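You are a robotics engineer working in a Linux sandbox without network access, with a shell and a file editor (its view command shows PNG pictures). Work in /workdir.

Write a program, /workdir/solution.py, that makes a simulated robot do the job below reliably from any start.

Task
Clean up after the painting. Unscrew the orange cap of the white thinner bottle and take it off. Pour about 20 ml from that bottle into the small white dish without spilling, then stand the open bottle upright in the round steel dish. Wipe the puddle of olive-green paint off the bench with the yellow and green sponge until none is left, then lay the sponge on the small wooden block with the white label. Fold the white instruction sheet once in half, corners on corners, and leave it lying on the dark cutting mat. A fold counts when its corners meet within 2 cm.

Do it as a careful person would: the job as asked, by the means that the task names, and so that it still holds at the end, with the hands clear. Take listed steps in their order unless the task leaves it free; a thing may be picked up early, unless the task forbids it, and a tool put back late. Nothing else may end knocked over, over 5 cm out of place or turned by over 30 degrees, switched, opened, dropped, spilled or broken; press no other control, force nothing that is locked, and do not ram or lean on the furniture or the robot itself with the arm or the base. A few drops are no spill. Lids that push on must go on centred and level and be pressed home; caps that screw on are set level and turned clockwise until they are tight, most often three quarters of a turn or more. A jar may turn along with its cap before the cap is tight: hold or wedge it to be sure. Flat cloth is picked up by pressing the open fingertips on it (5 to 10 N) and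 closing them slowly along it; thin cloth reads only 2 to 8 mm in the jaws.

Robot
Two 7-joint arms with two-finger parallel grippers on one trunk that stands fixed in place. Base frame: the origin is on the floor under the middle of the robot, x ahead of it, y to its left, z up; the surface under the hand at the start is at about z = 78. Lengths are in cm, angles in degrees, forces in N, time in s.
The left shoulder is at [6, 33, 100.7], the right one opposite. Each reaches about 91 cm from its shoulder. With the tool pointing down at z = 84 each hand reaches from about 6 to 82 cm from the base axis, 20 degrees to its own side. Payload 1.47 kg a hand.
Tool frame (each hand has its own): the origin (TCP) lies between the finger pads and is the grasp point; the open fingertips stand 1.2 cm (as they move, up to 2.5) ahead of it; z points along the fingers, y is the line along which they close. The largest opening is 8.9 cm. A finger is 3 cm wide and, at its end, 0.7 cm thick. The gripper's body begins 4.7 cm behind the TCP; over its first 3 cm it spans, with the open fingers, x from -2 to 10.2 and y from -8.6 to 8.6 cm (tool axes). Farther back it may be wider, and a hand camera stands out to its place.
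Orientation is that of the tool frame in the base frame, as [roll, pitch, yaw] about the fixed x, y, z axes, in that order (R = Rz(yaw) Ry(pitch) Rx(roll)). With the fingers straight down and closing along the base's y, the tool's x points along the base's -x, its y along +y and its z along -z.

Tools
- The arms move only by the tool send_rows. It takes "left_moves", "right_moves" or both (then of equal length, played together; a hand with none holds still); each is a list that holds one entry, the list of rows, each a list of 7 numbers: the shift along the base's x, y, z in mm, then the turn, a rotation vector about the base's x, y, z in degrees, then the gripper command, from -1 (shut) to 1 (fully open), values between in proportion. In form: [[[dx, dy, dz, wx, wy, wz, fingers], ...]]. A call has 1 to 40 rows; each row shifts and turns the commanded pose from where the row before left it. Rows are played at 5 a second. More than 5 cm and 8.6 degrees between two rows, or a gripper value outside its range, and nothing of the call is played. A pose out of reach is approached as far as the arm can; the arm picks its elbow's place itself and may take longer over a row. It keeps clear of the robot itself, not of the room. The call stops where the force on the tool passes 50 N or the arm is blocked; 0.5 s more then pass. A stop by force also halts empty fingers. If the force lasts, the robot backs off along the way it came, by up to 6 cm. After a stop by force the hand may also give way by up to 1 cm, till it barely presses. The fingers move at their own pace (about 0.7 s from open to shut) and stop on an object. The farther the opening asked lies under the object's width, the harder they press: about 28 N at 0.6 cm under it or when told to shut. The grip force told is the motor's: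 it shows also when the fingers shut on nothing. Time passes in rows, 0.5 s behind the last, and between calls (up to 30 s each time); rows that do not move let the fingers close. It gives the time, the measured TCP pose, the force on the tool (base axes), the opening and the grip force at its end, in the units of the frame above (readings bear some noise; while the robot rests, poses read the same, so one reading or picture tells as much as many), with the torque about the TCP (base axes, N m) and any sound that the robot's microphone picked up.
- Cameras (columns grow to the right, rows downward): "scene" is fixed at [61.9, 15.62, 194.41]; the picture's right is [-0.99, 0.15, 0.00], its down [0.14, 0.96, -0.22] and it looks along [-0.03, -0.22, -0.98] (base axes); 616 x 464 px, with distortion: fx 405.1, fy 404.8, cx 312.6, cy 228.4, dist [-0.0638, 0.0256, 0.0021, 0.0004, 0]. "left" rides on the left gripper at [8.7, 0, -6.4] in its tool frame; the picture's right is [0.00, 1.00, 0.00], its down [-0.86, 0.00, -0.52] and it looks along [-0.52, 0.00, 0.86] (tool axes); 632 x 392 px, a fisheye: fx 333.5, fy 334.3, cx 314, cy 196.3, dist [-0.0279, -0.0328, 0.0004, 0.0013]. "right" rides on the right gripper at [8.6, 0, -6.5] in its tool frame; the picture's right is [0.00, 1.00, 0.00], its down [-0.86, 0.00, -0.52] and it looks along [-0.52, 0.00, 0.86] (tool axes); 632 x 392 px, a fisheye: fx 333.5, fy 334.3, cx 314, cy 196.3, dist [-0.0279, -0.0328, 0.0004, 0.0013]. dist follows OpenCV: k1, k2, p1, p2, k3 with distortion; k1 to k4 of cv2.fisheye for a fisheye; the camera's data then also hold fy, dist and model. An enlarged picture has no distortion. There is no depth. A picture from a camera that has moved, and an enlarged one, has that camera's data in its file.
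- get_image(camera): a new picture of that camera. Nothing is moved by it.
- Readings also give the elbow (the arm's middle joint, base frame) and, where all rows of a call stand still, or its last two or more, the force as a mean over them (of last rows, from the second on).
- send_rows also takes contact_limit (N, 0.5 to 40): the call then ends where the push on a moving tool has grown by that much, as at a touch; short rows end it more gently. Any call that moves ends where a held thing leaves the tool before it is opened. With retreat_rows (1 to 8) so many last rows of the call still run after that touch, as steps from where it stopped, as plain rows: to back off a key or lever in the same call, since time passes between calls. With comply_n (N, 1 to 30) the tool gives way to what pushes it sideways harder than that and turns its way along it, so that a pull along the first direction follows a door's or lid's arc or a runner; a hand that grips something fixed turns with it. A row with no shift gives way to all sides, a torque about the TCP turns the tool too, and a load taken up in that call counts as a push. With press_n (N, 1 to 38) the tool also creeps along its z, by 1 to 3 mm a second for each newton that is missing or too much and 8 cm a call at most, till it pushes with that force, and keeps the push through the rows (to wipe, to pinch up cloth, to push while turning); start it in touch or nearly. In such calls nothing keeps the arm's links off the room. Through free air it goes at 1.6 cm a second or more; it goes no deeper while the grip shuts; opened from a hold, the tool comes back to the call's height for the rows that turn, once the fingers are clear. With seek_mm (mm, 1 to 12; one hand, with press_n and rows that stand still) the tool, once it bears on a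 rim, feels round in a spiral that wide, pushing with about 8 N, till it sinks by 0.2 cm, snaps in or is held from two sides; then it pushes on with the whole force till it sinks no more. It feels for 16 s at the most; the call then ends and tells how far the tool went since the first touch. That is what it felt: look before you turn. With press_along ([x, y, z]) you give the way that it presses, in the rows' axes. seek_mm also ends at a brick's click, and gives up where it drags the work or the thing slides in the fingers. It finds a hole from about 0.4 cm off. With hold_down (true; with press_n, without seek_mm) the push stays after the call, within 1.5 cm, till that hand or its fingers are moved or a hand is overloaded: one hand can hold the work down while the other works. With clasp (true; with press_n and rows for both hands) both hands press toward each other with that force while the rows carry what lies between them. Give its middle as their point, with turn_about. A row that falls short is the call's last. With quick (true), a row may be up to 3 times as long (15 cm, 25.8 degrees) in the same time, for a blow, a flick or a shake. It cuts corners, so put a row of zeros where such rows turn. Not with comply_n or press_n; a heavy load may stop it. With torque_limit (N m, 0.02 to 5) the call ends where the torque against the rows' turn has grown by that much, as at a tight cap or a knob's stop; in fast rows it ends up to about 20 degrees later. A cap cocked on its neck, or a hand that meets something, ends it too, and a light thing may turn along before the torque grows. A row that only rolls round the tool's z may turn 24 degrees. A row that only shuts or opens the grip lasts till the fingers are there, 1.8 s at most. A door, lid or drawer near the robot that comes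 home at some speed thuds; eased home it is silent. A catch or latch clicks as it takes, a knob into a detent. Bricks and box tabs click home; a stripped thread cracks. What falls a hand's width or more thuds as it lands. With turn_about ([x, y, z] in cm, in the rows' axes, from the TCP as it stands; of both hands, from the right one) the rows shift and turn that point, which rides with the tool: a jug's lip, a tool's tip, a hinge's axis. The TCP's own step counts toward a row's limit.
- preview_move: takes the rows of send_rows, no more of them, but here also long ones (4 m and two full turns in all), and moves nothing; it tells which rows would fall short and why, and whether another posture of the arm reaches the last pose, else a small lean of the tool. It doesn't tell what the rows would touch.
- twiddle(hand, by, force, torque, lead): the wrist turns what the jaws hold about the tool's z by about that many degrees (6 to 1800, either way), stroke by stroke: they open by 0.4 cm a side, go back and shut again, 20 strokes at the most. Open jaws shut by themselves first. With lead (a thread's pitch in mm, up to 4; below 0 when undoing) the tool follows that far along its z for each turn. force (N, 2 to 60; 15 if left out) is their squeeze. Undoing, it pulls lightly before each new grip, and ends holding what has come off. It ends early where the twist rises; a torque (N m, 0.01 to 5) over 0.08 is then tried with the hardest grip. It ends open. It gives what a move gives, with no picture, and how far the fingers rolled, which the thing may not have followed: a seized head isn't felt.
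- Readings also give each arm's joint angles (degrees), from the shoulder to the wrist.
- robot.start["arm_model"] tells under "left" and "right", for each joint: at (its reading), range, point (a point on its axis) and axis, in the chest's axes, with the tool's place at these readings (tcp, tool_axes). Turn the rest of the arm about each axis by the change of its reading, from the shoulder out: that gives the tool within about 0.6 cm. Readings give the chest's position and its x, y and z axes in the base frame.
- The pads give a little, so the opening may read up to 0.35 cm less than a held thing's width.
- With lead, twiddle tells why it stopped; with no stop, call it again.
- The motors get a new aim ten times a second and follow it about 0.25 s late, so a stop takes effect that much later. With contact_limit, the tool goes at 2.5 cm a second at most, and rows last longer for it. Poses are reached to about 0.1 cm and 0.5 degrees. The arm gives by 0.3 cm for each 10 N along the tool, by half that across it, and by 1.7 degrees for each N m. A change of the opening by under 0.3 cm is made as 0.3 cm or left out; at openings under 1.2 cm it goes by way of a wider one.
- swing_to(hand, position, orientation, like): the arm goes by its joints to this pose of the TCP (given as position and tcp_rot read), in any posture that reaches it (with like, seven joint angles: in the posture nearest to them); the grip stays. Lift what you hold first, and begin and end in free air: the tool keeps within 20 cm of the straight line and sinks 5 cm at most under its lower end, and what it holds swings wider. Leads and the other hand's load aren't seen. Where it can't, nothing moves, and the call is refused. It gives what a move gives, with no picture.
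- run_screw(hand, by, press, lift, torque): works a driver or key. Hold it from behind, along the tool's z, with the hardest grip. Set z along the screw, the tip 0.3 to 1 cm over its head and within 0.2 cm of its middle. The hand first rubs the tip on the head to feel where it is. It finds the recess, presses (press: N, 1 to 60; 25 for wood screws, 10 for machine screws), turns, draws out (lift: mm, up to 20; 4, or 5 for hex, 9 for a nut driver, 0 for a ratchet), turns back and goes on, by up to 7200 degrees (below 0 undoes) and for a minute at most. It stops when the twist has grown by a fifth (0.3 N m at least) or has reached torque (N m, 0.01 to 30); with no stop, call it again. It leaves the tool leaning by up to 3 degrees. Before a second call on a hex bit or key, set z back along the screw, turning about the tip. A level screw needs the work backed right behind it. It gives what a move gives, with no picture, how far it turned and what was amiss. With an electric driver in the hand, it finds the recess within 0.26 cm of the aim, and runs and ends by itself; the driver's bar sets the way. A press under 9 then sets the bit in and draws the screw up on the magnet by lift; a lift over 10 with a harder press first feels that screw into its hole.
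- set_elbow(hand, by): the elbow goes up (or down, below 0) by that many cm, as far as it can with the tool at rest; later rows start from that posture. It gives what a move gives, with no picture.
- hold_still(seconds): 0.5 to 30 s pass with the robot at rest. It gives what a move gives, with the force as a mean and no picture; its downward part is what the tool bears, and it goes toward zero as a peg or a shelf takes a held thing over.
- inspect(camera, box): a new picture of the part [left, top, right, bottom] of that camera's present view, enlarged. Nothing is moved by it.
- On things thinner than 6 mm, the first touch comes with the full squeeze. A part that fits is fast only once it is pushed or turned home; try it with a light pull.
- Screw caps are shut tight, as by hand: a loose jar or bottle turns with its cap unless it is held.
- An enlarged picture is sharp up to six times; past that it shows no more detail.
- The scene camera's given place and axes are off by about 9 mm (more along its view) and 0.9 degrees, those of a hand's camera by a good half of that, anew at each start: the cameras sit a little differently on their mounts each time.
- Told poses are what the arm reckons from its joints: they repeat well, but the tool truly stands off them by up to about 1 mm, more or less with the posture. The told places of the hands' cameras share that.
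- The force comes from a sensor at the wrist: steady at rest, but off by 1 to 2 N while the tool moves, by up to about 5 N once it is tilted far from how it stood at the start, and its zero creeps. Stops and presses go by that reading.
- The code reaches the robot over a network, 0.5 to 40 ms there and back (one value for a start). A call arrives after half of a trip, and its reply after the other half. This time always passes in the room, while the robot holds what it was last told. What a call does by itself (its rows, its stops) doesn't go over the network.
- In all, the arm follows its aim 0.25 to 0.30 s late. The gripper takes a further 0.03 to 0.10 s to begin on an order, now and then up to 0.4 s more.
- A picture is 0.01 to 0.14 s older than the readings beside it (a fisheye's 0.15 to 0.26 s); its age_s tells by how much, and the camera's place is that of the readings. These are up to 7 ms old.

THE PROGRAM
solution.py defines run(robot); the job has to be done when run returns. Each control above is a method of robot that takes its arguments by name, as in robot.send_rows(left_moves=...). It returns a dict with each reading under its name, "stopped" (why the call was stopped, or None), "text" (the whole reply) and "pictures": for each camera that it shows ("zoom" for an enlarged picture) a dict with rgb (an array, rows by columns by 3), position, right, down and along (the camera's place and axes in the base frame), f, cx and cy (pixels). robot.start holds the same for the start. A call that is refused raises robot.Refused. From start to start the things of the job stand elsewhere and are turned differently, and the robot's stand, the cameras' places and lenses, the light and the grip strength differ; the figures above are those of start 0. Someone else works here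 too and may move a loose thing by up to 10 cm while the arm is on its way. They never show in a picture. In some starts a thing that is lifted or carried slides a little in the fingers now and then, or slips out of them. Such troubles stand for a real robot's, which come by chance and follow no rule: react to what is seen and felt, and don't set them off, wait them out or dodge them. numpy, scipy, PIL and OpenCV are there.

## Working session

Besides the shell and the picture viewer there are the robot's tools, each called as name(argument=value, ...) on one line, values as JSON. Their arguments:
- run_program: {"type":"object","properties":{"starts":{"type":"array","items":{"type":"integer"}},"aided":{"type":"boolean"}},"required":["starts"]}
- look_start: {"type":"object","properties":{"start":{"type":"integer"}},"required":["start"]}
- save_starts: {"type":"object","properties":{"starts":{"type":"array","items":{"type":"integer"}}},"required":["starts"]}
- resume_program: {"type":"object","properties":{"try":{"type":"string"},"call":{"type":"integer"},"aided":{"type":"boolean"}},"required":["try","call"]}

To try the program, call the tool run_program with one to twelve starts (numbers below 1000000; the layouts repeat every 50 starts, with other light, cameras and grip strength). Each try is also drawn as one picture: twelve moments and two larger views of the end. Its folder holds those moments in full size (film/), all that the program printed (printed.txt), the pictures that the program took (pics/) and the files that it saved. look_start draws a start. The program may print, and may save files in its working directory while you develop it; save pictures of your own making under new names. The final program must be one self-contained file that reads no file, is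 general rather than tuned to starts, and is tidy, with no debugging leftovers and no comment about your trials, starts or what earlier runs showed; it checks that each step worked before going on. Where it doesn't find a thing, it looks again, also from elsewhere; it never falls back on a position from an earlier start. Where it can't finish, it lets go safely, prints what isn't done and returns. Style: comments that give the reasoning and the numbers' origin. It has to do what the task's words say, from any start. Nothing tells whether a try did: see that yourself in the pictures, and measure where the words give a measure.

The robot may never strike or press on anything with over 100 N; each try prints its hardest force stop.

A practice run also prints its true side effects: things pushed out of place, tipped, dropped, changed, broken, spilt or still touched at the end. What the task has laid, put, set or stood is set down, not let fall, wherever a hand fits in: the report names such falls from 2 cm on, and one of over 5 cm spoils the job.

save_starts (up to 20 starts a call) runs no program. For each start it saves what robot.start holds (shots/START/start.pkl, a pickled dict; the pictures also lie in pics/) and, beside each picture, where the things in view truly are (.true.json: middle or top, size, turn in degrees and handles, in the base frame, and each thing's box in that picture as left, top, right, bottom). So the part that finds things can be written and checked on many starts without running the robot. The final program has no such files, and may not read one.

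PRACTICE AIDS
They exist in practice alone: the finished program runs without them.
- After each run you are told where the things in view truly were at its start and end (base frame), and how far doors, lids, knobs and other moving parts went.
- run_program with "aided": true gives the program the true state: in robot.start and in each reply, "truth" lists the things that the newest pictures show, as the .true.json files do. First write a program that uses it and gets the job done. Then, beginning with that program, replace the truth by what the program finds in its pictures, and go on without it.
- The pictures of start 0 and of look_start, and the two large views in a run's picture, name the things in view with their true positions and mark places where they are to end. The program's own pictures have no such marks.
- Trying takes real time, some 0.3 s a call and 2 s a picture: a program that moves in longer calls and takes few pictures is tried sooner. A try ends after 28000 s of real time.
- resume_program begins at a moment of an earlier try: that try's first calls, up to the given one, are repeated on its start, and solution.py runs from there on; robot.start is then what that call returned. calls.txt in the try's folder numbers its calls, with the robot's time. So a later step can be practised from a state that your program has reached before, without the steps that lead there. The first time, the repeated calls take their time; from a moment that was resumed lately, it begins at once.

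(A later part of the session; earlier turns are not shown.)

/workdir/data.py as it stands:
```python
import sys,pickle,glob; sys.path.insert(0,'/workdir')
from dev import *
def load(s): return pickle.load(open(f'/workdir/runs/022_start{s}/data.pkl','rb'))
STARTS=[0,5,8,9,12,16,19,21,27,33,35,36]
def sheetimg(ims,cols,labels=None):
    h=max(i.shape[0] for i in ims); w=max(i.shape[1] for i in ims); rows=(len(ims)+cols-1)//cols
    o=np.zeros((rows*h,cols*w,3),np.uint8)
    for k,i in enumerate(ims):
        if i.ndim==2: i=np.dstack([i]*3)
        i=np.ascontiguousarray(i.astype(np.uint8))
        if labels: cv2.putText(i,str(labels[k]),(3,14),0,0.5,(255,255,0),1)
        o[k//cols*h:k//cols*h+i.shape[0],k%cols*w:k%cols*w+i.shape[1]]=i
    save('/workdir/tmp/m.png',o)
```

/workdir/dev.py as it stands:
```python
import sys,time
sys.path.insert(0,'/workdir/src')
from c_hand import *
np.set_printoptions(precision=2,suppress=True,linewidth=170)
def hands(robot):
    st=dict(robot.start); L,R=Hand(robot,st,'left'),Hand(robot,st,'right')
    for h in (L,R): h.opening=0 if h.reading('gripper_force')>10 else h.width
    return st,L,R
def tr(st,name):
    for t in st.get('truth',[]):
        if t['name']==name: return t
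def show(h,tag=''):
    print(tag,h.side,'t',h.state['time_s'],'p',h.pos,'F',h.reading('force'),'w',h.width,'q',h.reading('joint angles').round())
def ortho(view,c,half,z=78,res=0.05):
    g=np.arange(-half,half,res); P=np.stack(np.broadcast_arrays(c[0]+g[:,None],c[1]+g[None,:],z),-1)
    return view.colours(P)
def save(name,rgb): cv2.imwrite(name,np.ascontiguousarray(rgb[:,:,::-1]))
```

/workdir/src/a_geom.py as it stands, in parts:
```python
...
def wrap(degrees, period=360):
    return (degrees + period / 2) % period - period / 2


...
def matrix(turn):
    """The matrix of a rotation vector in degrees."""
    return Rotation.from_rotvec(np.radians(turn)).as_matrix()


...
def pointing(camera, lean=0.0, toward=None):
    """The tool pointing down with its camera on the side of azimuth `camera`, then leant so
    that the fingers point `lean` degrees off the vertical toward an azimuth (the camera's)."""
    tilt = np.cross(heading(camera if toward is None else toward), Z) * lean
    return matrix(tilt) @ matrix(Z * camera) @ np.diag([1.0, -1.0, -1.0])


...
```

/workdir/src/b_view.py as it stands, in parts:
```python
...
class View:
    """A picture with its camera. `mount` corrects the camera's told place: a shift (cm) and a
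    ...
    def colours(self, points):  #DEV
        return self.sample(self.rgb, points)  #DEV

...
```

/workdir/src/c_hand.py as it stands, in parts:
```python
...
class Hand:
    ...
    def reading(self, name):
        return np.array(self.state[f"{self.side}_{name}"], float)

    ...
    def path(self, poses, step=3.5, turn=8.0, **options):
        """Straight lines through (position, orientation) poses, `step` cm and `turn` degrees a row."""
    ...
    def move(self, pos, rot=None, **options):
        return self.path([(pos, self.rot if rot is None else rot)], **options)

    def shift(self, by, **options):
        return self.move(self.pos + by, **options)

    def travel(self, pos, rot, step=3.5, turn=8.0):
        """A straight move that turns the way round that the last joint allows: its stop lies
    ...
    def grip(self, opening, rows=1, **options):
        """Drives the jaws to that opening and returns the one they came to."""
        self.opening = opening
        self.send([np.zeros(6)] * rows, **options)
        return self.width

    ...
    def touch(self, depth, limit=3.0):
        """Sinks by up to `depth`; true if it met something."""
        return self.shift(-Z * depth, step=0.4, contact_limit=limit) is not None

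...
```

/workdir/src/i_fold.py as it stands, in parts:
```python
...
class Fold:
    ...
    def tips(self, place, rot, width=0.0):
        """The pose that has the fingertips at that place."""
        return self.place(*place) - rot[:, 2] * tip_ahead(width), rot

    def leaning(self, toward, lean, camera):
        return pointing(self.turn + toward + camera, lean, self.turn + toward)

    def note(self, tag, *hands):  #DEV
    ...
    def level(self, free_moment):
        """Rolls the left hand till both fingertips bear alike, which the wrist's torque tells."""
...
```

run_program(starts=[1,4,3,7], aided=true)

```text
start 1: the program ran to its end; ended at 36 s after 20 calls; force stops 0; side effects: instructions is still touched; sponge was laid on the spill, not wiped over it; picture: runs/026_start1/film.png
truly, at the start (base frame, cm): thinner bottle middle [42.9, -27.0, 83.8], turned 173.0 degrees; white mixing dish middle [32.6, -21.9, 79.1], turned -138.0 degrees; dish top [45.3, 39.7, 79.4], turned 33.0 degrees; sponge middle [30.8, 33.6, 79.6]; wooden display base middle [33.2, -34.9, 78.9], turned 180.0 degrees; instruction sheet middle [65.7, -2.5, 78.3], its own corners [[50.2, 6.8, 78.0], [51.7, -13.9, 78.0], [81.1, -11.8, 78.3], [79.6, 8.9, 78.4]], 100% lying open; cutting mat top [75.3, -1.2, 78.3], turned -90.0 degrees; thinner cap middle [42.9, -27.0, 89.2], turned 173.0 degrees; timer dial middle [57.5, -38.5, 82.8], turned to 0.0 degrees (shut 0.0, open 355.0); black computer mouse middle [63.0, -26.9, 80.1], turned -87.0 degrees; kitchen timer middle [57.5, -38.5, 79.7], turned -90.0 degrees; left mouse button middle [65.3, -25.0, 81.0], turned to -0.0 degrees (shut 0.0, open 2.0); right mouse button middle [65.6, -28.5, 81.0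], turned to -0.0 degrees (shut 0.0, open 2.0); steel parts dish middle [45.3, 39.7, 80.1], turned 33.0 degrees; narrow sprue middle [69.8, 20.7, 78.7], turned -90.0 degrees
truly, at the end (base frame, cm): thinner bottle middle [42.9, -27.0, 83.8], turned 173.0 degrees; white mixing dish middle [32.6, -21.9, 79.1], turned -138.0 degrees; dish top [45.3, 39.7, 79.4], turned 33.0 degrees; sponge middle [30.8, 33.6, 79.6]; wooden display base middle [33.2, -34.9, 78.9], turned 180.0 degrees; instruction sheet middle [65.7, -2.5, 78.3], its own corners [[50.3, 6.8, 78.0], [51.8, -13.9, 78.0], [81.2, -11.8, 78.3], [79.7, 8.9, 78.4]], 100% lying open; cutting mat top [75.3, -1.2, 78.3], turned -90.0 degrees; curved black tubing middle [65.0, 13.8, 78.4]; black rubber tyre middle [78.7, 12.2, 79.0]; narrow sprue middle [69.8, 20.7, 78.7], turned -90.0 degrees; long black tubing middle [83.2, 8.4, 78.4]; thin wire coil middle [83.4, -4.2, 78.4], turned -90.0 degrees; left mouse button middle [65.3, -25.0, 81.0], turned to -0.0 degrees (shut 0.0, open 2.0); thick wire coil middle [84.3, -8.8, 78.4], turned -90.0 degrees; black computer mouse middle [63.0, -26.9, 80.1], turned -87.0 degrees; grey silencer middle [87.9, -5.0, 79.0], turned -90.0 degrees
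truly, parts that move: timer dial turns from 0 (shut) to 355 (open) degrees: 0 at the start, 0 to 0 on the way, 0 at the end; left mouse button turns from 0 (shut) to 2 (open) degrees: -0 at the start, -0 to -0 on the way, -0 at the end; right mouse button turns from 0 (shut) to 2 (open) degrees: -0 at the start, -0 to -0 on the way, -0 at the end; tweezer leg turns from 0 (shut) to 6 (open) degrees: -0 at the start, -0 to -0 on the way, -0 at the end

start 4: the program ran to its end; ended at 37 s after 20 calls; force stops 0; side effects: instructions is still touched; sponge was laid on the spill, not wiped over it; picture: runs/026_start4/film.png
truly, at the start (base frame, cm): thinner bottle middle [46.5, -40.8, 83.8], turned 33.0 degrees; white mixing dish middle [44.9, -31.3, 79.1], turned 138.0 degrees; dish top [42.9, 20.2, 79.4], turned 77.0 degrees; sponge middle [46.4, 34.7, 79.6]; wooden display base middle [41.0, -14.9, 78.9], turned 40.0 degrees; instruction sheet middle [65.7, -2.5, 78.3], its own corners [[50.2, 6.8, 78.0], [51.7, -13.9, 78.0], [81.1, -11.8, 78.3], [79.6, 8.9, 78.4]], 100% lying open; cutting mat top [75.3, -1.2, 78.3], turned -90.0 degrees; thinner cap middle [46.5, -40.8, 89.2], turned 33.0 degrees; steel parts dish middle [42.9, 20.2, 80.1], turned 77.0 degrees; timer dial middle [57.5, -38.5, 82.8], turned to 0.0 degrees (shut 0.0, open 355.0); kitchen timer middle [57.5, -38.5, 79.7], turned -90.0 degrees; narrow sprue middle [69.8, 20.7, 78.7], turned -90.0 degrees; black computer mouse middle [63.0, -26.9, 80.1], turned -87.0 degrees; left mouse button middle [65.3, -25.0, 81.0], turned to -0.0 degrees (shut 0.0, open 2.0); right mouse button middle [65.6, -28.5, 81.0], turned to -0.0 degrees (shut 0.0, open 2.0); black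 rubber tyre middle [78.7, 12.2, 79.0]
truly, at the end (base frame, cm): thinner bottle middle [46.5, -40.8, 83.8], turned 33.0 degrees; white mixing dish middle [44.9, -31.3, 79.1], turned 138.0 degrees; dish top [42.9, 20.2, 79.4], turned 77.0 degrees; sponge middle [46.4, 34.7, 79.6]; wooden display base middle [41.0, -14.9, 78.9], turned 40.0 degrees; instruction sheet middle [65.8, -2.6, 78.3], its own corners [[50.3, 6.6, 78.0], [52.0, -14.1, 78.0], [81.4, -11.8, 78.3], [79.7, 9.0, 78.4]], 100% lying open; cutting mat top [75.3, -1.2, 78.3], turned -90.0 degrees; curved black tubing middle [65.0, 13.8, 78.4]; black rubber tyre middle [78.7, 12.2, 79.0]; long black tubing middle [83.2, 8.4, 78.4]; thin black wire middle [85.0, 0.7, 78.3]; thin wire coil middle [83.4, -4.2, 78.4], turned -90.0 degrees; narrow sprue middle [69.8, 20.7, 78.7], turned -90.0 degrees; grey mudguard stay middle [86.3, 12.5, 78.8], turned -90.0 degrees; short sprue middle [84.5, 16.4, 78.7], turned -90.0 degrees; grey carrier frame middle [89.1, 6.4, 78.7], turned -90.0 degrees
truly, parts that move: timer dial turns from 0 (shut) to 355 (open) degrees: 0 at the start, 0 to 0 on the way, 0 at the end; left mouse button turns from 0 (shut) to 2 (open) degrees: -0 at the start, -0 to -0 on the way, -0 at the end; right mouse button turns from 0 (shut) to 2 (open) degrees: -0 at the start, -0 to -0 on the way, -0 at the end; lamp head turns from -25 (shut) to 45 (open) degrees: 0 at the start, 0 to 0 on the way, 0 at the end; tweezer leg turns from 0 (shut) to 6 (open) degrees: -0 at the start, -0 to -0 on the way, -0 at the end

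start 3: the program ran to its end; ended at 37 s after 20 calls; force stops 0; side effects: instructions is still touched; sponge was laid on the spill, not wiped over it; picture: runs/026_start3/film.png
truly, at the start (base frame, cm): thinner bottle middle [42.1, -16.5, 83.8], turned 103.0 degrees; white mixing dish middle [32.4, -26.8, 79.1], turned 88.0 degrees; dish top [40.2, 48.5, 79.4], turned 20.0 degrees; sponge middle [44.1, 17.4, 79.6]; wooden display base middle [35.6, -43.0, 78.9], turned -57.0 degrees; instruction sheet middle [65.7, 2.5, 78.3], its own corners [[50.2, 11.8, 78.0], [51.7, -8.9, 78.0], [81.1, -6.8, 78.3], [79.6, 13.9, 78.4]], 100% lying open; cutting mat top [75.3, 3.8, 78.3], turned -90.0 degrees; thinner cap middle [42.1, -16.5, 89.2], turned 103.0 degrees; timer dial middle [57.5, -33.5, 82.8], turned to 0.0 degrees (shut 0.0, open 355.0); kitchen timer middle [57.5, -33.5, 79.7], turned -90.0 degrees; black computer mouse middle [63.0, -21.9, 80.1], turned -87.0 degrees; left mouse button middle [65.3, -20.0, 81.0], turned to -0.0 degrees (shut 0.0, open 2.0); right mouse button middle [65.6, -23.5, 81.0], turned to -0.0 degrees (shut 0.0, open 2.0)
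truly, at the end (base frame, cm): thinner bottle middle [42.1, -16.5, 83.8], turned 103.0 degrees; white mixing dish middle [32.4, -26.8, 79.1], turned 88.0 degrees; dish top [40.2, 48.5, 79.4], turned 20.0 degrees; sponge middle [44.1, 17.4, 79.6]; wooden display base middle [35.6, -43.0, 78.9], turned -57.0 degrees; instruction sheet middle [65.7, 2.5, 78.3], its own corners [[50.2, 11.7, 78.0], [51.8, -9.0, 78.0], [81.2, -6.8, 78.3], [79.6, 14.0, 78.4]], 100% lying open; cutting mat top [75.3, 3.8, 78.3], turned -90.0 degrees; black rubber tyre middle [78.7, 17.2, 79.0]; narrow sprue middle [69.8, 25.7, 78.7], turned -90.0 degrees; long black tubing middle [83.2, 13.4, 78.4]; thin black wire middle [85.0, 5.7, 78.3]; thin wire coil middle [83.4, 0.8, 78.4], turned -90.0 degrees; grey mudguard stay middle [86.3, 17.5, 78.8], turned -90.0 degrees; short sprue middle [84.5, 21.4, 78.7], turned -90.0 degrees; thick wire coil middle [84.3, -3.8, 78.4], turned -90.0 degrees; thinner cap middle [42.1, -16.5, 89.2], turned 103.0 degrees
truly, parts that move: timer dial turns from 0 (shut) to 355 (open) degrees: 0 at the start, 0 to 0 on the way, 0 at the end; left mouse button turns from 0 (shut) to 2 (open) degrees: -0 at the start, -0 to -0 on the way, -0 at the end; right mouse button turns from 0 (shut) to 2 (open) degrees: -0 at the start, -0 to -0 on the way, -0 at the end; tweezer leg turns from 0 (shut) to 6 (open) degrees: -0 at the start, -0 to -0 on the way, -0 at the end

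start 7: the program ran to its end; ended at 15 s after 4 calls; force stops 0; side effects: thinner/cap is still touched; sponge was laid on the spill, not wiped over it; picture: runs/026_start7/film.png
truly, at the start (base frame, cm): thinner bottle middle [46.7, -12.8, 83.8], turned -21.0 degrees; white mixing dish middle [34.4, -8.8, 79.1], turned -75.0 degrees; dish top [45.3, 27.9, 79.4], turned -88.0 degrees; sponge middle [27.1, 33.3, 79.6]; wooden display base middle [33.9, -24.2, 78.9], turned -65.0 degrees; instruction sheet middle [65.7, 2.5, 78.3], its own corners [[50.2, 11.8, 78.0], [51.7, -8.9, 78.0], [81.1, -6.8, 78.3], [79.6, 13.9, 78.4]], 100% lying open; cutting mat top [75.3, 3.8, 78.3], turned -90.0 degrees; thinner cap middle [46.7, -12.8, 89.2], turned -21.0 degrees; timer dial middle [57.5, -33.5, 82.8], turned to 0.0 degrees (shut 0.0, open 355.0); black computer mouse middle [63.0, -21.9, 80.1], turned -87.0 degrees; left mouse button middle [65.3, -20.0, 81.0], turned to -0.0 degrees (shut 0.0, open 2.0); right mouse button middle [65.6, -23.5, 81.0], turned to -0.0 degrees (shut 0.0, open 2.0); kitchen timer middle [57.5, -33.5, 79.7], turned -90.0 degrees; steel parts dish middle [45.3, 27.9, 80.1], turned -88.0 degrees; blue sprue nippers middle [75.9, -18.1, 78.7], turned -90.0 degrees; nipper handle middle [75.9, -21.9, 78.7], turned to -0.0 degrees (shut 0.0, open 18.0)
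truly, at the end (base frame, cm): thinner bottle middle [46.3, -11.3, 83.8], turned -14.0 degrees; white mixing dish middle [34.4, -8.8, 79.1], turned -75.0 degrees; dish top [45.3, 27.9, 79.4], turned -88.0 degrees; sponge middle [27.1, 33.3, 79.6]; wooden display base middle [33.9, -24.2, 78.9], turned -65.0 degrees; instruction sheet middle [65.7, 2.5, 78.3], its own corners [[50.2, 11.8, 78.0], [51.7, -8.9, 78.0], [81.1, -6.8, 78.3], [79.6, 13.9, 78.4]], 100% lying open; cutting mat top [75.3, 3.8, 78.3], turned -90.0 degrees; thinner cap middle [46.3, -11.2, 89.2], turned -14.0 degrees; black computer mouse middle [63.0, -21.9, 80.1], turned -87.0 degrees; left mouse button middle [65.3, -20.0, 81.0], turned to -0.0 degrees (shut 0.0, open 2.0); scroll wheel middle [66.2, -21.7, 80.2], turned to 0.0 degrees (shut 0.0, open 360.0); right mouse button middle [65.6, -23.5, 81.0], turned to -0.0 degrees (shut 0.0, open 2.0); timer dial middle [57.5, -33.5, 82.8], turned to 0.0 degrees (shut 0.0, open 355.0); kitchen timer middle [57.5, -33.5, 79.7], turned -90.0 degrees; blue sprue nippers middle [75.9, -18.1, 78.7], turned -90.0 degrees; nipper handle middle [75.9, -21.9, 78.7], turned to -0.0 degrees (shut 0.0, open 18.0)
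truly, parts that move: timer dial turns from 0 (shut) to 355 (open) degrees: 0 at the start, 0 to 0 on the way, 0 at the end; left mouse button turns from 0 (shut) to 2 (open) degrees: -0 at the start, -0 to -0 on the way, -0 at the end; right mouse button turns from 0 (shut) to 2 (open) degrees: -0 at the start, -0 to -0 on the way, -0 at the end; nipper handle turns from 0 (shut) to 18 (open) degrees: -0 at the start, -0 to -0 on the way, -0 at the end; tweezer leg turns from 0 (shut) to 6 (open) degrees: -0 at the start, -0 to -0 on the way, -0 at the end; lamp head turns from -25 (shut) to 45 (open) degrees: 0 at the start, 0 to 0 on the way, 0 at the end; scroll wheel turns from 0 (shut) to 360 (open) degrees: 0 at the start, 0 to 0 on the way, 0 at the end
```

```bash
cd /workdir; cat > tmp/showfold.py <<'E'
import sys; sys.path.insert(0,'/workdir')
from data import *
ds=sys.argv[1].split(','); want=sys.argv[4:]; cols=int(sys.argv[2]); sc=float(sys.argv[3])
ims=[];lab=[]
for d in ds:
  for e in pickle.load(open(f'/workdir/runs/{d}/log.pkl','rb')):
    if isinstance(e[0],str) and isinstance(e[1],dict):
        for side,(p,m,t) in e[1].items():
            if not want or e[0] in want or f'{e[0]}:{side}' in want:
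                ims.append(cv2.resize(np.array(p['rgb']),None,fx=sc,fy=sc,interpolation=cv2.INTER_AREA)); lab.append(d[9:]+' '+e[0]+' '+side)
sheetimg(ims,cols,lab)
E
for s in 1 4 3; do grep -v STOP runs/026_start$s/log.txt | cut -c1-150; done; python tmp/showfold.py 026_start1,026_start4,026_start3 3 0.7 butt up2 up4
```

```text
5.069999999999993
  down [[0.2, 10.4, 0.0], [0.2, -10.4, 0.0], [29.7, -10.4, 0.3], [29.7, 10.4, 0.4]] [0.9 0.1 1.7] [ 0.  -0.3  1.2]
  butt [[0.7, 10.4, 0.6], [0.5, -10.3, 0.2], [29.7, -10.4, 0.3], [29.7, 10.4, 0.4]] [0.8 0.1 1.6] [-0.2  0.1  0.4]
  up2 [[0.2, 10.4, 0.0], [0.2, -10.4, 0.0], [29.7, -10.4, 0.3], [29.7, 10.4, 0.4]] [0.6 0.2 1.7] [ 0.  -0.1  0. ]
  up4 [[0.2, 10.4, 0.0], [0.2, -10.4, 0.0], [29.7, -10.4, 0.3], [29.7, 10.4, 0.4]] [0.7 0.  1.7] [-0.1  0.2 -1. ]
  up5 [[0.2, 10.4, 0.0], [0.2, -10.4, 0.0], [29.7, -10.4, 0.3], [29.7, 10.4, 0.4]] [0.8 0.1 1.2] [-0.7  0.8 -1.9]
  under [[0.2, 10.4, 0.0], [0.2, -10.4, 0.0], [29.7, -10.4, 0.3], [29.7, 10.4, 0.4]] [0.7 0.1 1.5] [-0.1  0.7 -1.3]
5.109999999999999
  down [[0.2, 10.4, 0.0], [0.2, -10.5, 0.0], [29.7, -10.5, 0.3], [29.7, 10.4, 0.4]] [-0.1  0.3  1.1] [ 0.5 -0.4  0.5]
  butt [[0.8, 10.3, 0.6], [0.6, -10.5, 0.0], [29.9, -10.4, 0.3], [29.7, 10.5, 0.4]] [-0.2  0.3  0.8] [-0.2 -0.6 -0.1]
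  up2 [[0.2, 10.2, 0.0], [0.4, -10.6, 0.0], [29.9, -10.4, 0.3], [29.7, 10.5, 0.4]] [-0.3  0.3  0.9] [ 0.3 -0.4 -0.3]
  up4 [[0.2, 10.2, 0.0], [0.4, -10.6, 0.0], [29.9, -10.4, 0.3], [29.7, 10.5, 0.4]] [-0.3  0.2  1.1] [-1.1 -0.3 -1. ]
  up5 [[0.2, 10.2, 0.0], [0.4, -10.6, 0.0], [29.9, -10.4, 0.3], [29.7, 10.5, 0.4]] [-0.2  0.2  1. ] [-2.  -0.5 -1.3]
  under [[0.2, 10.2, 0.0], [0.4, -10.6, 0.0], [29.9, -10.4, 0.3], [29.7, 10.5, 0.4]] [-0.2  0.   1. ] [-1.7  0.  -1.2]
2.569999999999993
  down [[0.2, 10.4, 0.0], [0.1, -10.4, 0.0], [29.7, -10.4, 0.3], [29.7, 10.4, 0.4]] [0.2 0.2 0.9] [0.1 0.1 0.6]
  butt [[0.9, 10.3, 0.2], [1.0, -10.5, 0.1], [29.8, -10.3, 0.3], [29.6, 10.5, 0.4]] [-0.2  0.1  0.8] [-0.1  0.2 -0.1]
  up2 [[0.1, 10.3, 0.0], [0.2, -10.5, 0.0], [29.7, -10.4, 0.3], [29.6, 10.5, 0.4]] [0.  0.2 1.1] [ 0.   0.2 -0.1]
  up4 [[0.1, 10.3, 0.0], [0.2, -10.5, 0.0], [29.7, -10.4, 0.3], [29.6, 10.5, 0.4]] [-0.2  0.2  0.9] [ 0.3 -0.1  0.2]
  up5 [[0.1, 10.3, 0.0], [0.2, -10.5, 0.0], [29.7, -10.4, 0.3], [29.6, 10.5, 0.4]] [0.1 0.  1.2] [-0.1 -0.1 -0.1]
  under [[0.1, 10.3, 0.0], [0.2, -10.5, 0.0], [29.7, -10.4, 0.3], [29.6, 10.5, 0.4]] [ 0.3 -0.1  1.2] [0.1 0.  0.5]
```

View /workdir/tmp/m.png

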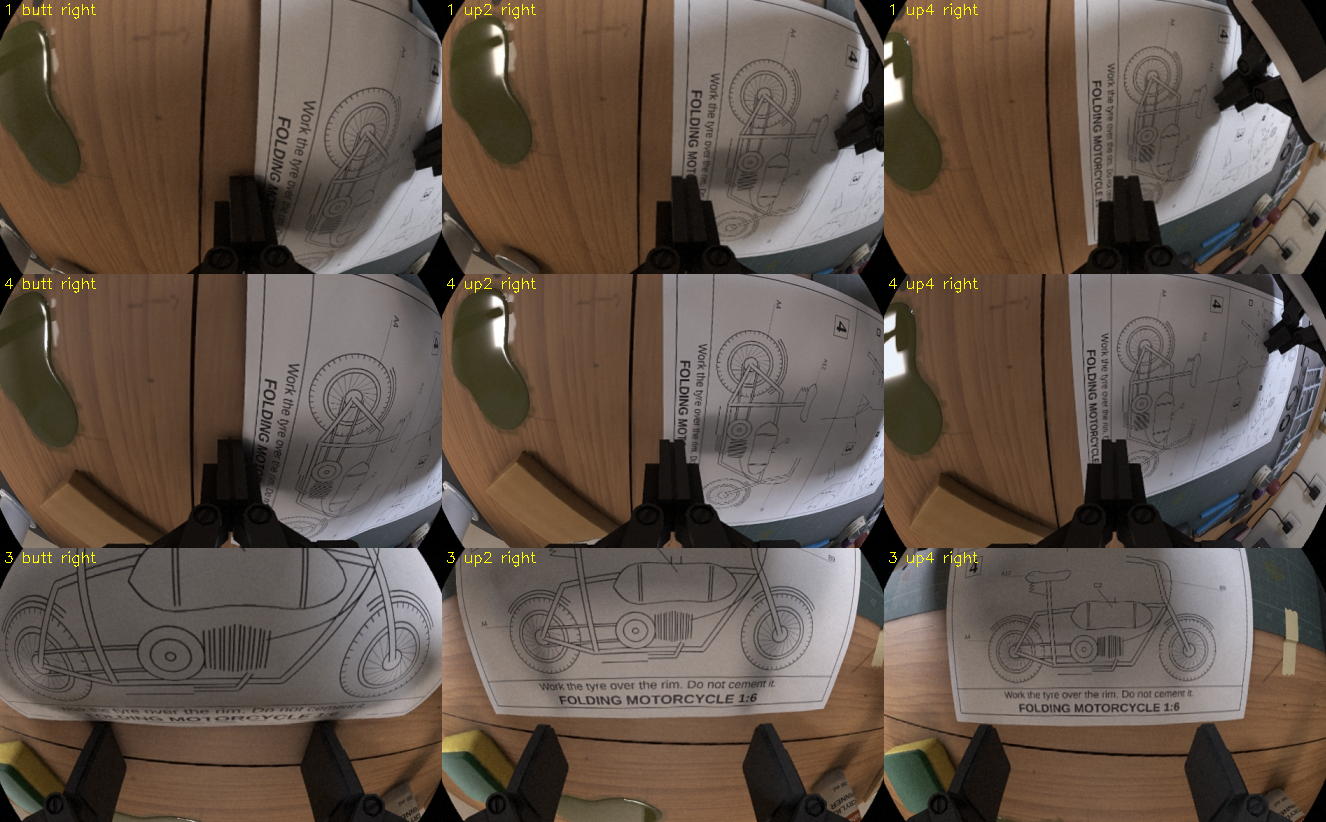

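```bash
cd /workdir; cat >> expa.py <<'E'
def arch(j,f,sA):
    L,R=j.left,j.right
    L.opening,R.opening=OPEN,0
    rot=pointing(f.turn,10)
    L.travel(*f.tips((sA+1.4,0,20),rot,OPEN)); L.move(*f.tips((sA+1.4,0,1.5),rot,OPEN)); m=L.reading('moment'); L.touch(3); f.level(m)
    blade=f.leaning(0,50,90)
    R.travel(*f.tips((-10,-3,16),blade)); R.travel(*f.tips((-7,-6,2),blade))
    for w in 8.4,7.9,7.4:
        L.grip(w,rows=4,press_n=8); f.note(f'w{w}',R); print(L.width)
    L.shift(2*Z,step=1); f.note('free',R)
E
cat > solution.py <<'E'
import sys; sys.path.insert(0,'/workdir')
from expa import *
import expa
def run(robot): expa.run(robot,{s:(lambda j,f,a=a:arch(j,f,a)) for s,a in ((0,6),(1,8),(5,10),(4,13))})
E
```

```text
(no output)
```

run_program(starts=[0,1,5,4], aided=true)

```text
start 0: the program ran to its end; ended at 34 s after 16 calls; force stops 0; side effects: sponge was laid on the spill, not wiped over it; picture: runs/027_start0/film.png
truly, at the start (base frame, cm): thinner bottle middle [45.4, -39.7, 83.8], turned -150.0 degrees; white mixing dish middle [49.8, -29.3, 79.1], turned -117.0 degrees; dish top [33.6, 24.0, 79.4], turned -164.0 degrees; sponge middle [44.8, 37.0, 79.6]; wooden display base middle [34.2, -17.6, 78.9], turned -127.0 degrees; instruction sheet middle [70.7, 2.5, 78.3], its own corners [[55.2, 11.8, 78.0], [56.7, -8.9, 78.0], [86.1, -6.8, 78.3], [84.6, 13.9, 78.4]], 100% lying open; cutting mat top [80.3, 3.8, 78.3], turned -90.0 degrees; thinner cap middle [45.4, -39.7, 89.2], turned -150.0 degrees; timer dial middle [62.5, -33.5, 82.8], turned to 0.0 degrees (shut 0.0, open 355.0); steel parts dish middle [33.6, 24.0, 80.1], turned -164.0 degrees; kitchen timer middle [62.5, -33.5, 79.7], turned -90.0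 degrees; black computer mouse middle [68.0, -21.9, 80.1], turned -87.0 degrees; left mouse button middle [70.3, -20.0, 81.0], turned to -0.0 degrees (shut 0.0, open 2.0); right mouse button middle [70.6, -23.5, 81.0], turned to -0.0 degrees (shut 0.0, open 2.0)
truly, at the end (base frame, cm): thinner bottle middle [45.4, -39.7, 83.8], turned -150.0 degrees; white mixing dish middle [49.8, -29.3, 79.1], turned -117.0 degrees; dish top [33.6, 24.0, 79.4], turned -164.0 degrees; sponge middle [44.8, 37.0, 79.6]; wooden display base middle [34.2, -17.6, 78.9], turned -127.0 degrees; instruction sheet middle [70.7, 3.0, 78.4], its own corners [[55.2, 12.2, 78.1], [56.8, -8.4, 78.0], [86.2, -6.3, 78.3], [84.5, 14.3, 79.7]], 100% lying open; cutting mat top [80.3, 3.8, 78.3], turned -90.0 degrees; curved black tubing middle [70.0, 18.8, 78.4]; left mouse button middle [70.3, -20.0, 81.0], turned to -0.0 degrees (shut 0.0, open 2.0); black computer mouse middle [68.0, -21.9, 80.1], turned -87.0 degrees; thin wire coil middle [88.4, 0.8, 78.4], turned -90.0 degrees; black rubber tyre middle [83.7, 17.2, 79.0]; blue sprue nippers middle [80.9, -18.1, 78.7], turned -90.0 degrees; right mouse button middle [70.6, -23.5, 81.0], turned to -0.0 degrees (shut 0.0, open 2.0); thick wire coil middle [89.3, -3.8, 78.4], turned -90.0 degrees; narrow sprue middle [74.8, 25.7, 78.7], turned -90.0 degrees
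truly, parts that move: timer dial turns from 0 (shut) to 355 (open) degrees: 0 at the start, 0 to 0 on the way, 0 at the end; left mouse button turns from 0 (shut) to 2 (open) degrees: -0 at the start, -0 to -0 on the way, -0 at the end; right mouse button turns from 0 (shut) to 2 (open) degrees: -0 at the start, -0 to -0 on the way, -0 at the end; tweezer leg turns from 0 (shut) to 6 (open) degrees: -0 at the start, -0 to -0 on the way, -0 at the end

start 1: the program ran to its end; ended at 32 s after 16 calls; force stops 0; side effects: sponge was laid on the spill, not wiped over it; picture: runs/027_start1/film.png
truly, at the start (base frame, cm): thinner bottle middle [42.9, -27.0, 83.8], turned 173.0 degrees; white mixing dish middle [32.6, -21.9, 79.1], turned -138.0 degrees; dish top [45.3, 39.7, 79.4], turned 33.0 degrees; sponge middle [30.8, 33.6, 79.6]; wooden display base middle [33.2, -34.9, 78.9], turned 180.0 degrees; instruction sheet middle [65.7, -2.5, 78.3], its own corners [[50.2, 6.8, 78.0], [51.7, -13.9, 78.0], [81.1, -11.8, 78.3], [79.6, 8.9, 78.4]], 100% lying open; cutting mat top [75.3, -1.2, 78.3], turned -90.0 degrees; thinner cap middle [42.9, -27.0, 89.2], turned 173.0 degrees; timer dial middle [57.5, -38.5, 82.8], turned to 0.0 degrees (shut 0.0, open 355.0); black computer mouse middle [63.0, -26.9, 80.1], turned -87.0 degrees; kitchen timer middle [57.5, -38.5, 79.7], turned -90.0 degrees; left mouse button middle [65.3, -25.0, 81.0], turned to -0.0 degrees (shut 0.0, open 2.0); right mouse button middle [65.6, -28.5, 81.0], turned to -0.0 degrees (shut 0.0, open 2.0); steel parts dish middle [45.3, 39.7, 80.1], turned 33.0 degrees; narrow sprue middle [69.8, 20.7, 78.7], turned -90.0 degrees
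truly, at the end (base frame, cm): thinner bottle middle [42.9, -27.0, 83.8], turned 173.0 degrees; white mixing dish middle [32.6, -21.9, 79.1], turned -138.0 degrees; dish top [45.3, 39.7, 79.4], turned 33.0 degrees; sponge middle [30.8, 33.6, 79.6]; wooden display base middle [33.2, -34.9, 78.9], turned 180.0 degrees; instruction sheet middle [65.8, -2.6, 78.3], its own corners [[50.2, 6.4, 78.0], [52.1, -14.3, 78.0], [81.4, -11.7, 78.3], [79.6, 9.0, 78.4]], 100% lying open; cutting mat top [75.3, -1.2, 78.3], turned -90.0 degrees; curved black tubing middle [65.0, 13.8, 78.4]; thinner cap middle [42.9, -27.0, 89.2], turned 173.0 degrees; left mouse button middle [65.3, -25.0, 81.0], turned to -0.0 degrees (shut 0.0, open 2.0); thin wire coil middle [83.4, -4.2, 78.4], turned -90.0 degrees; black computer mouse middle [63.0, -26.9, 80.1], turned -87.0 degrees; black rubber tyre middle [78.7, 12.2, 79.0]; thick wire coil middle [84.3, -8.8, 78.4], turned -90.0 degrees; blue sprue nippers middle [75.9, -23.1, 78.7], turned -90.0 degrees; long black tubing middle [83.2, 8.4, 78.4]
truly, parts that move: timer dial turns from 0 (shut) to 355 (open) degrees: 0 at the start, 0 to 0 on the way, 0 at the end; left mouse button turns from 0 (shut) to 2 (open) degrees: -0 at the start, -0 to -0 on the way, -0 at the end; right mouse button turns from 0 (shut) to 2 (open) degrees: -0 at the start, -0 to -0 on the way, -0 at the end; tweezer leg turns from 0 (shut) to 6 (open) degrees: -0 at the start, -0 to -0 on the way, -0 at the end

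start 5: the program ran to its end; ended at 39 s after 22 calls; force stops 0; side effects: sponge was laid on the spill, not wiped over it; picture: runs/027_start5/film.png
truly, at the start (base frame, cm): thinner bottle middle [27.8, -22.7, 83.8], turned 92.0 degrees; white mixing dish middle [36.0, -1.1, 79.1], turned 173.0 degrees; dish top [31.8, 30.0, 79.4], turned 130.0 degrees; sponge middle [39.1, 43.1, 79.6]; wooden display base middle [32.7, -37.3, 78.9], turned 39.0 degrees; instruction sheet middle [65.7, 7.5, 78.3], its own corners [[50.2, 16.8, 78.0], [51.7, -3.9, 78.0], [81.1, -1.8, 78.3], [79.6, 18.9, 78.4]], 100% lying open; cutting mat top [75.3, 8.8, 78.3], turned -90.0 degrees; thinner cap middle [27.8, -22.7, 89.2], turned 92.0 degrees; steel parts dish middle [31.8, 30.0, 80.1], turned 130.0 degrees; timer dial middle [57.5, -28.5, 82.8], turned to 0.0 degrees (shut 0.0, open 355.0); kitchen timer middle [57.5, -28.5, 79.7], turned -90.0 degrees; black computer mouse middle [63.0, -16.9, 80.1], turned -87.0 degrees; left mouse button middle [65.3, -15.0, 81.0], turned to -0.0 degrees (shut 0.0, open 2.0); right mouse button middle [65.6, -18.5, 81.0], turned to -0.0 degrees (shut 0.0, open 2.0); curved black tubing middle [65.0, 23.9, 78.4]
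truly, at the end (base frame, cm): thinner bottle middle [27.8, -22.7, 83.8], turned 92.0 degrees; white mixing dish middle [36.0, -1.1, 79.1], turned 173.0 degrees; dish top [31.8, 30.0, 79.4], turned 130.0 degrees; sponge middle [39.1, 43.1, 79.6]; wooden display base middle [32.7, -37.3, 78.9], turned 39.0 degrees; instruction sheet middle [65.9, 7.9, 78.3], its own corners [[50.5, 17.3, 78.0], [51.9, -3.5, 78.0], [81.3, -1.5, 78.3], [79.9, 19.2, 78.4]], 100% lying open; cutting mat top [75.3, 8.8, 78.3], turned -90.0 degrees; curved black tubing middle [65.0, 23.9, 78.4]; thin wire coil middle [83.4, 5.8, 78.4], turned -90.0 degrees; black rubber tyre middle [78.6, 22.2, 79.0]; left mouse button middle [65.3, -15.0, 81.0], turned to -0.0 degrees (shut 0.0, open 2.0); thick wire coil middle [84.3, 1.2, 78.4], turned -90.0 degrees; long black tubing middle [83.2, 18.4, 78.4]; black computer mouse middle [63.0, -16.9, 80.1], turned -87.0 degrees; blue sprue nippers middle [75.9, -13.1, 78.7], turned -90.0 degrees; narrow sprue middle [69.8, 30.7, 78.7], turned -90.0 degrees
truly, parts that move: timer dial turns from 0 (shut) to 355 (open) degrees: 0 at the start, 0 to 0 on the way, 0 at the end; left mouse button turns from 0 (shut) to 2 (open) degrees: -0 at the start, -0 to -0 on the way, -0 at the end; right mouse button turns from 0 (shut) to 2 (open) degrees: -0 at the start, -0 to -0 on the way, -0 at the end; lamp head turns from -25 (shut) to 45 (open) degrees: 0 at the start, 0 to 0 on the way, 0 at the end; tweezer leg turns from 0 (shut) to 6 (open) degrees: -0 at the start, -0 to -0 on the way, -0 at the end

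start 4: the program ran to its end; ended at 33 s after 16 calls; force stops 0; side effects: sponge was laid on the spill, not wiped over it; picture: runs/027_start4/film.png
truly, at the start (base frame, cm): thinner bottle middle [46.5, -40.8, 83.8], turned 33.0 degrees; white mixing dish middle [44.9, -31.3, 79.1], turned 138.0 degrees; dish top [42.9, 20.2, 79.4], turned 77.0 degrees; sponge middle [46.4, 34.7, 79.6]; wooden display base middle [41.0, -14.9, 78.9], turned 40.0 degrees; instruction sheet middle [65.7, -2.5, 78.3], its own corners [[50.2, 6.8, 78.0], [51.7, -13.9, 78.0], [81.1, -11.8, 78.3], [79.6, 8.9, 78.4]], 100% lying open; cutting mat top [75.3, -1.2, 78.3], turned -90.0 degrees; thinner cap middle [46.5, -40.8, 89.2], turned 33.0 degrees; steel parts dish middle [42.9, 20.2, 80.1], turned 77.0 degrees; timer dial middle [57.5, -38.5, 82.8], turned to 0.0 degrees (shut 0.0, open 355.0); kitchen timer middle [57.5, -38.5, 79.7], turned -90.0 degrees; narrow sprue middle [69.8, 20.7, 78.7], turned -90.0 degrees; black computer mouse middle [63.0, -26.9, 80.1], turned -87.0 degrees; left mouse button middle [65.3, -25.0, 81.0], turned to -0.0 degrees (shut 0.0, open 2.0); right mouse button middle [65.6, -28.5, 81.0], turned to -0.0 degrees (shut 0.0, open 2.0); black rubber tyre middle [78.7, 12.2, 79.0]
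truly, at the end (base frame, cm): thinner bottle middle [46.5, -40.8, 83.8], turned 33.0 degrees; white mixing dish middle [44.9, -31.3, 79.1], turned 138.0 degrees; dish top [42.9, 20.2, 79.4], turned 77.0 degrees; sponge middle [46.4, 34.7, 79.6]; wooden display base middle [41.0, -14.9, 78.9], turned 40.0 degrees; instruction sheet middle [65.8, -2.8, 78.3], its own corners [[50.5, 6.7, 78.0], [51.7, -14.0, 78.0], [81.2, -12.3, 78.3], [79.9, 8.5, 78.4]], 100% lying open; cutting mat top [75.3, -1.2, 78.3], turned -90.0 degrees; curved black tubing middle [65.0, 13.8, 78.4]; thin wire coil middle [83.4, -4.2, 78.4], turned -90.0 degrees; black rubber tyre middle [78.7, 12.2, 79.0]; thick wire coil middle [84.3, -8.8, 78.4], turned -90.0 degrees; long black tubing middle [83.2, 8.4, 78.4]; left mouse button middle [65.3, -25.0, 81.0], turned to -0.0 degrees (shut 0.0, open 2.0); blue sprue nippers middle [75.9, -23.1, 78.7], turned -90.0 degrees; grey silencer middle [87.9, -5.0, 79.0], turned -90.0 degrees; glass cement bottle middle [82.9, -18.8, 80.6], turned -94.0 degrees
truly, parts that move: timer dial turns from 0 (shut) to 355 (open) degrees: 0 at the start, 0 to 0 on the way, 0 at the end; left mouse button turns from 0 (shut) to 2 (open) degrees: -0 at the start, -0 to -0 on the way, -0 at the end; right mouse button turns from 0 (shut) to 2 (open) degrees: -0 at the start, -0 to -0 on the way, -0 at the end; lamp head turns from -25 (shut) to 45 (open) degrees: 0 at the start, 0 to 0 on the way, 0 at the end; tweezer leg turns from 0 (shut) to 6 (open) degrees: -0 at the start, -0 to -0 on the way, -0 at the end
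```

```bash
cd /workdir; for s in 0 1 5 4; do grep -v STOP runs/027_start$s/log.txt | cut -c1-120|tr '\n' ' '; echo; done; python - <<'E'
from data import *
ims=[];lab=[]
for s in 0,1,5,4:
    for tag,pics,c,pose,hands in pickle.load(open(f'runs/027_start{s}/log.pkl','rb')):
        v=View(pics['right'][0]); turn=wrap(pose[2],180)
        zz,yy=np.mgrid[6:-1.5:-0.05,12:-12:-0.05]
        P=at(pose,78)+np.dstack([np.full(zz.shape,-14.7),yy,zz])@matrix(Z*turn).T
        im=np.clip(v.colours(P)*1.5,0,255).astype(np.uint8)
        for z in 0,1,2: im[int((6-z)/.05),::4]=(255,0,0)
        for y in -4,-2,0,2,4: im[::4,int((12-y)/.05)]=(0,255,0)
        ims.append(im); lab.append(f'{s} {tag}')
sheetimg(ims,4,lab)
E
```

```text
  w8.4 [[0.4, 9.7, 1.4], [0.5, -10.4, 0.1], [29.8, -10.3, 0.3], [29.5, 10.5, 0.3]] [-0.7 -1.   7.4] [ 0.1 -0.1  0.4] 8.12   w7.9 [[0.4, 9.6, 1.7], [0.5, -10.4, 0.1], [29.7, -10.3, 0.3], [29.5, 10.5, 0.3]] [-0.8 -1.5  7.9] [ 0.3 -0.1  0.7] 7.95   w7.4 [[0.4, 9.0, 1.5], [0.8, -10.3, 0.3], [29.7, -10.1, 0.3], [29.4, 10.3, 0.7]] [-0.7 -1.1  8.3] [0.1 0.2 0.6] 7.13   free [[0.1, 10.8, 0.1], [0.3, -9.9, 0.0], [29.7, -9.9, 0.3], [29.5, 10.8, 1.7]] [ 0.  -0.2 -0.1] [0.4 0.2 0.5] 
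  w8.4 [[0.4, 10.1, 0.0], [0.3, -10.4, 0.0], [29.8, -10.6, 0.3], [29.8, 10.3, 0.4]] [-1.3 -0.1  6.9] [-0.4  1.2 -2.1] 8.53   w7.9 [[0.4, 10.0, 0.0], [0.5, -10.1, 0.1], [29.9, -10.2, 0.3], [29.7, 10.6, 0.3]] [-1.7  1.7  8.5] [-0.3  1.  -2.1] 8.08   w7.4 [[0.3, 9.6, 0.0], [0.5, -9.9, 0.0], [29.8, -10.3, 0.3], [29.6, 10.5, 0.3]] [-0.5  0.2  7.9] [-0.3  1.1 -2. ] 7.56   free [[0.1, 10.0, 0.0], [0.5, -10.8, 0.0], [29.9, -10.3, 0.3], [29.6, 10.5, 0.4]] [-0.1 -0.3 -0.3] [-0.5  0.9 -1.9] 
  w8.4 [[0.5, 10.2, 0.0], [0.3, -10.3, 0.0], [29.8, -10.6, 0.3], [29.9, 10.3, 0.3]] [-1.  -0.2  8.2] [0.5 0.6 0.5] 8.55   w7.9 [[0.6, 10.0, 0.1], [0.5, -10.0, 0.0], [29.8, -10.6, 0.3], [29.9, 10.3, 0.3]] [-0.3  0.5  8. ] [0.3 0.6 0.4] 8.0   w7.4 [[0.7, 9.6, 0.0], [0.6, -9.9, 0.0], [29.8, -10.7, 0.3], [29.8, 10.1, 0.3]] [-0.1 -1.   8.6] [0.3 0.4 0.3] 7.47   free [[0.4, 10.9, 0.0], [0.4, -10.0, 0.0], [29.8, -10.1, 0.3], [29.9, 10.7, 0.4]] [ 0.1 -0.4  0.2] [0.3 0.9 0.3] 
  w8.4 [[0.6, 10.0, 0.3], [0.4, -10.6, 0.1], [29.8, -11.0, 0.5], [29.9, 9.8, 0.4]] [0.1 0.2 7.1] [-2.5  0.4 -1.4] 8.4   w7.9 [[0.6, 10.0, 0.1], [0.5, -10.4, 0.1], [29.8, -10.9, 0.5], [29.8, 9.9, 0.4]] [0.  0.6 8.4] [-2.3  0.4 -1.5] 7.92   w7.4 [[0.7, 10.0, 0.0], [0.5, -10.2, 0.0], [29.7, -10.7, 0.5], [29.8, 10.0, 0.4]] [-0.2  1.6  7.7] [-2.5  0.3 -1.5] 7.48   free [[0.4, 10.3, 0.0], [0.1, -10.5, 0.0], [29.7, -10.9, 0.3], [29.8, 10.0, 0.4]] [ 0.1  0.1 -0.2] [-2.5  0.2 -1.3] 
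```

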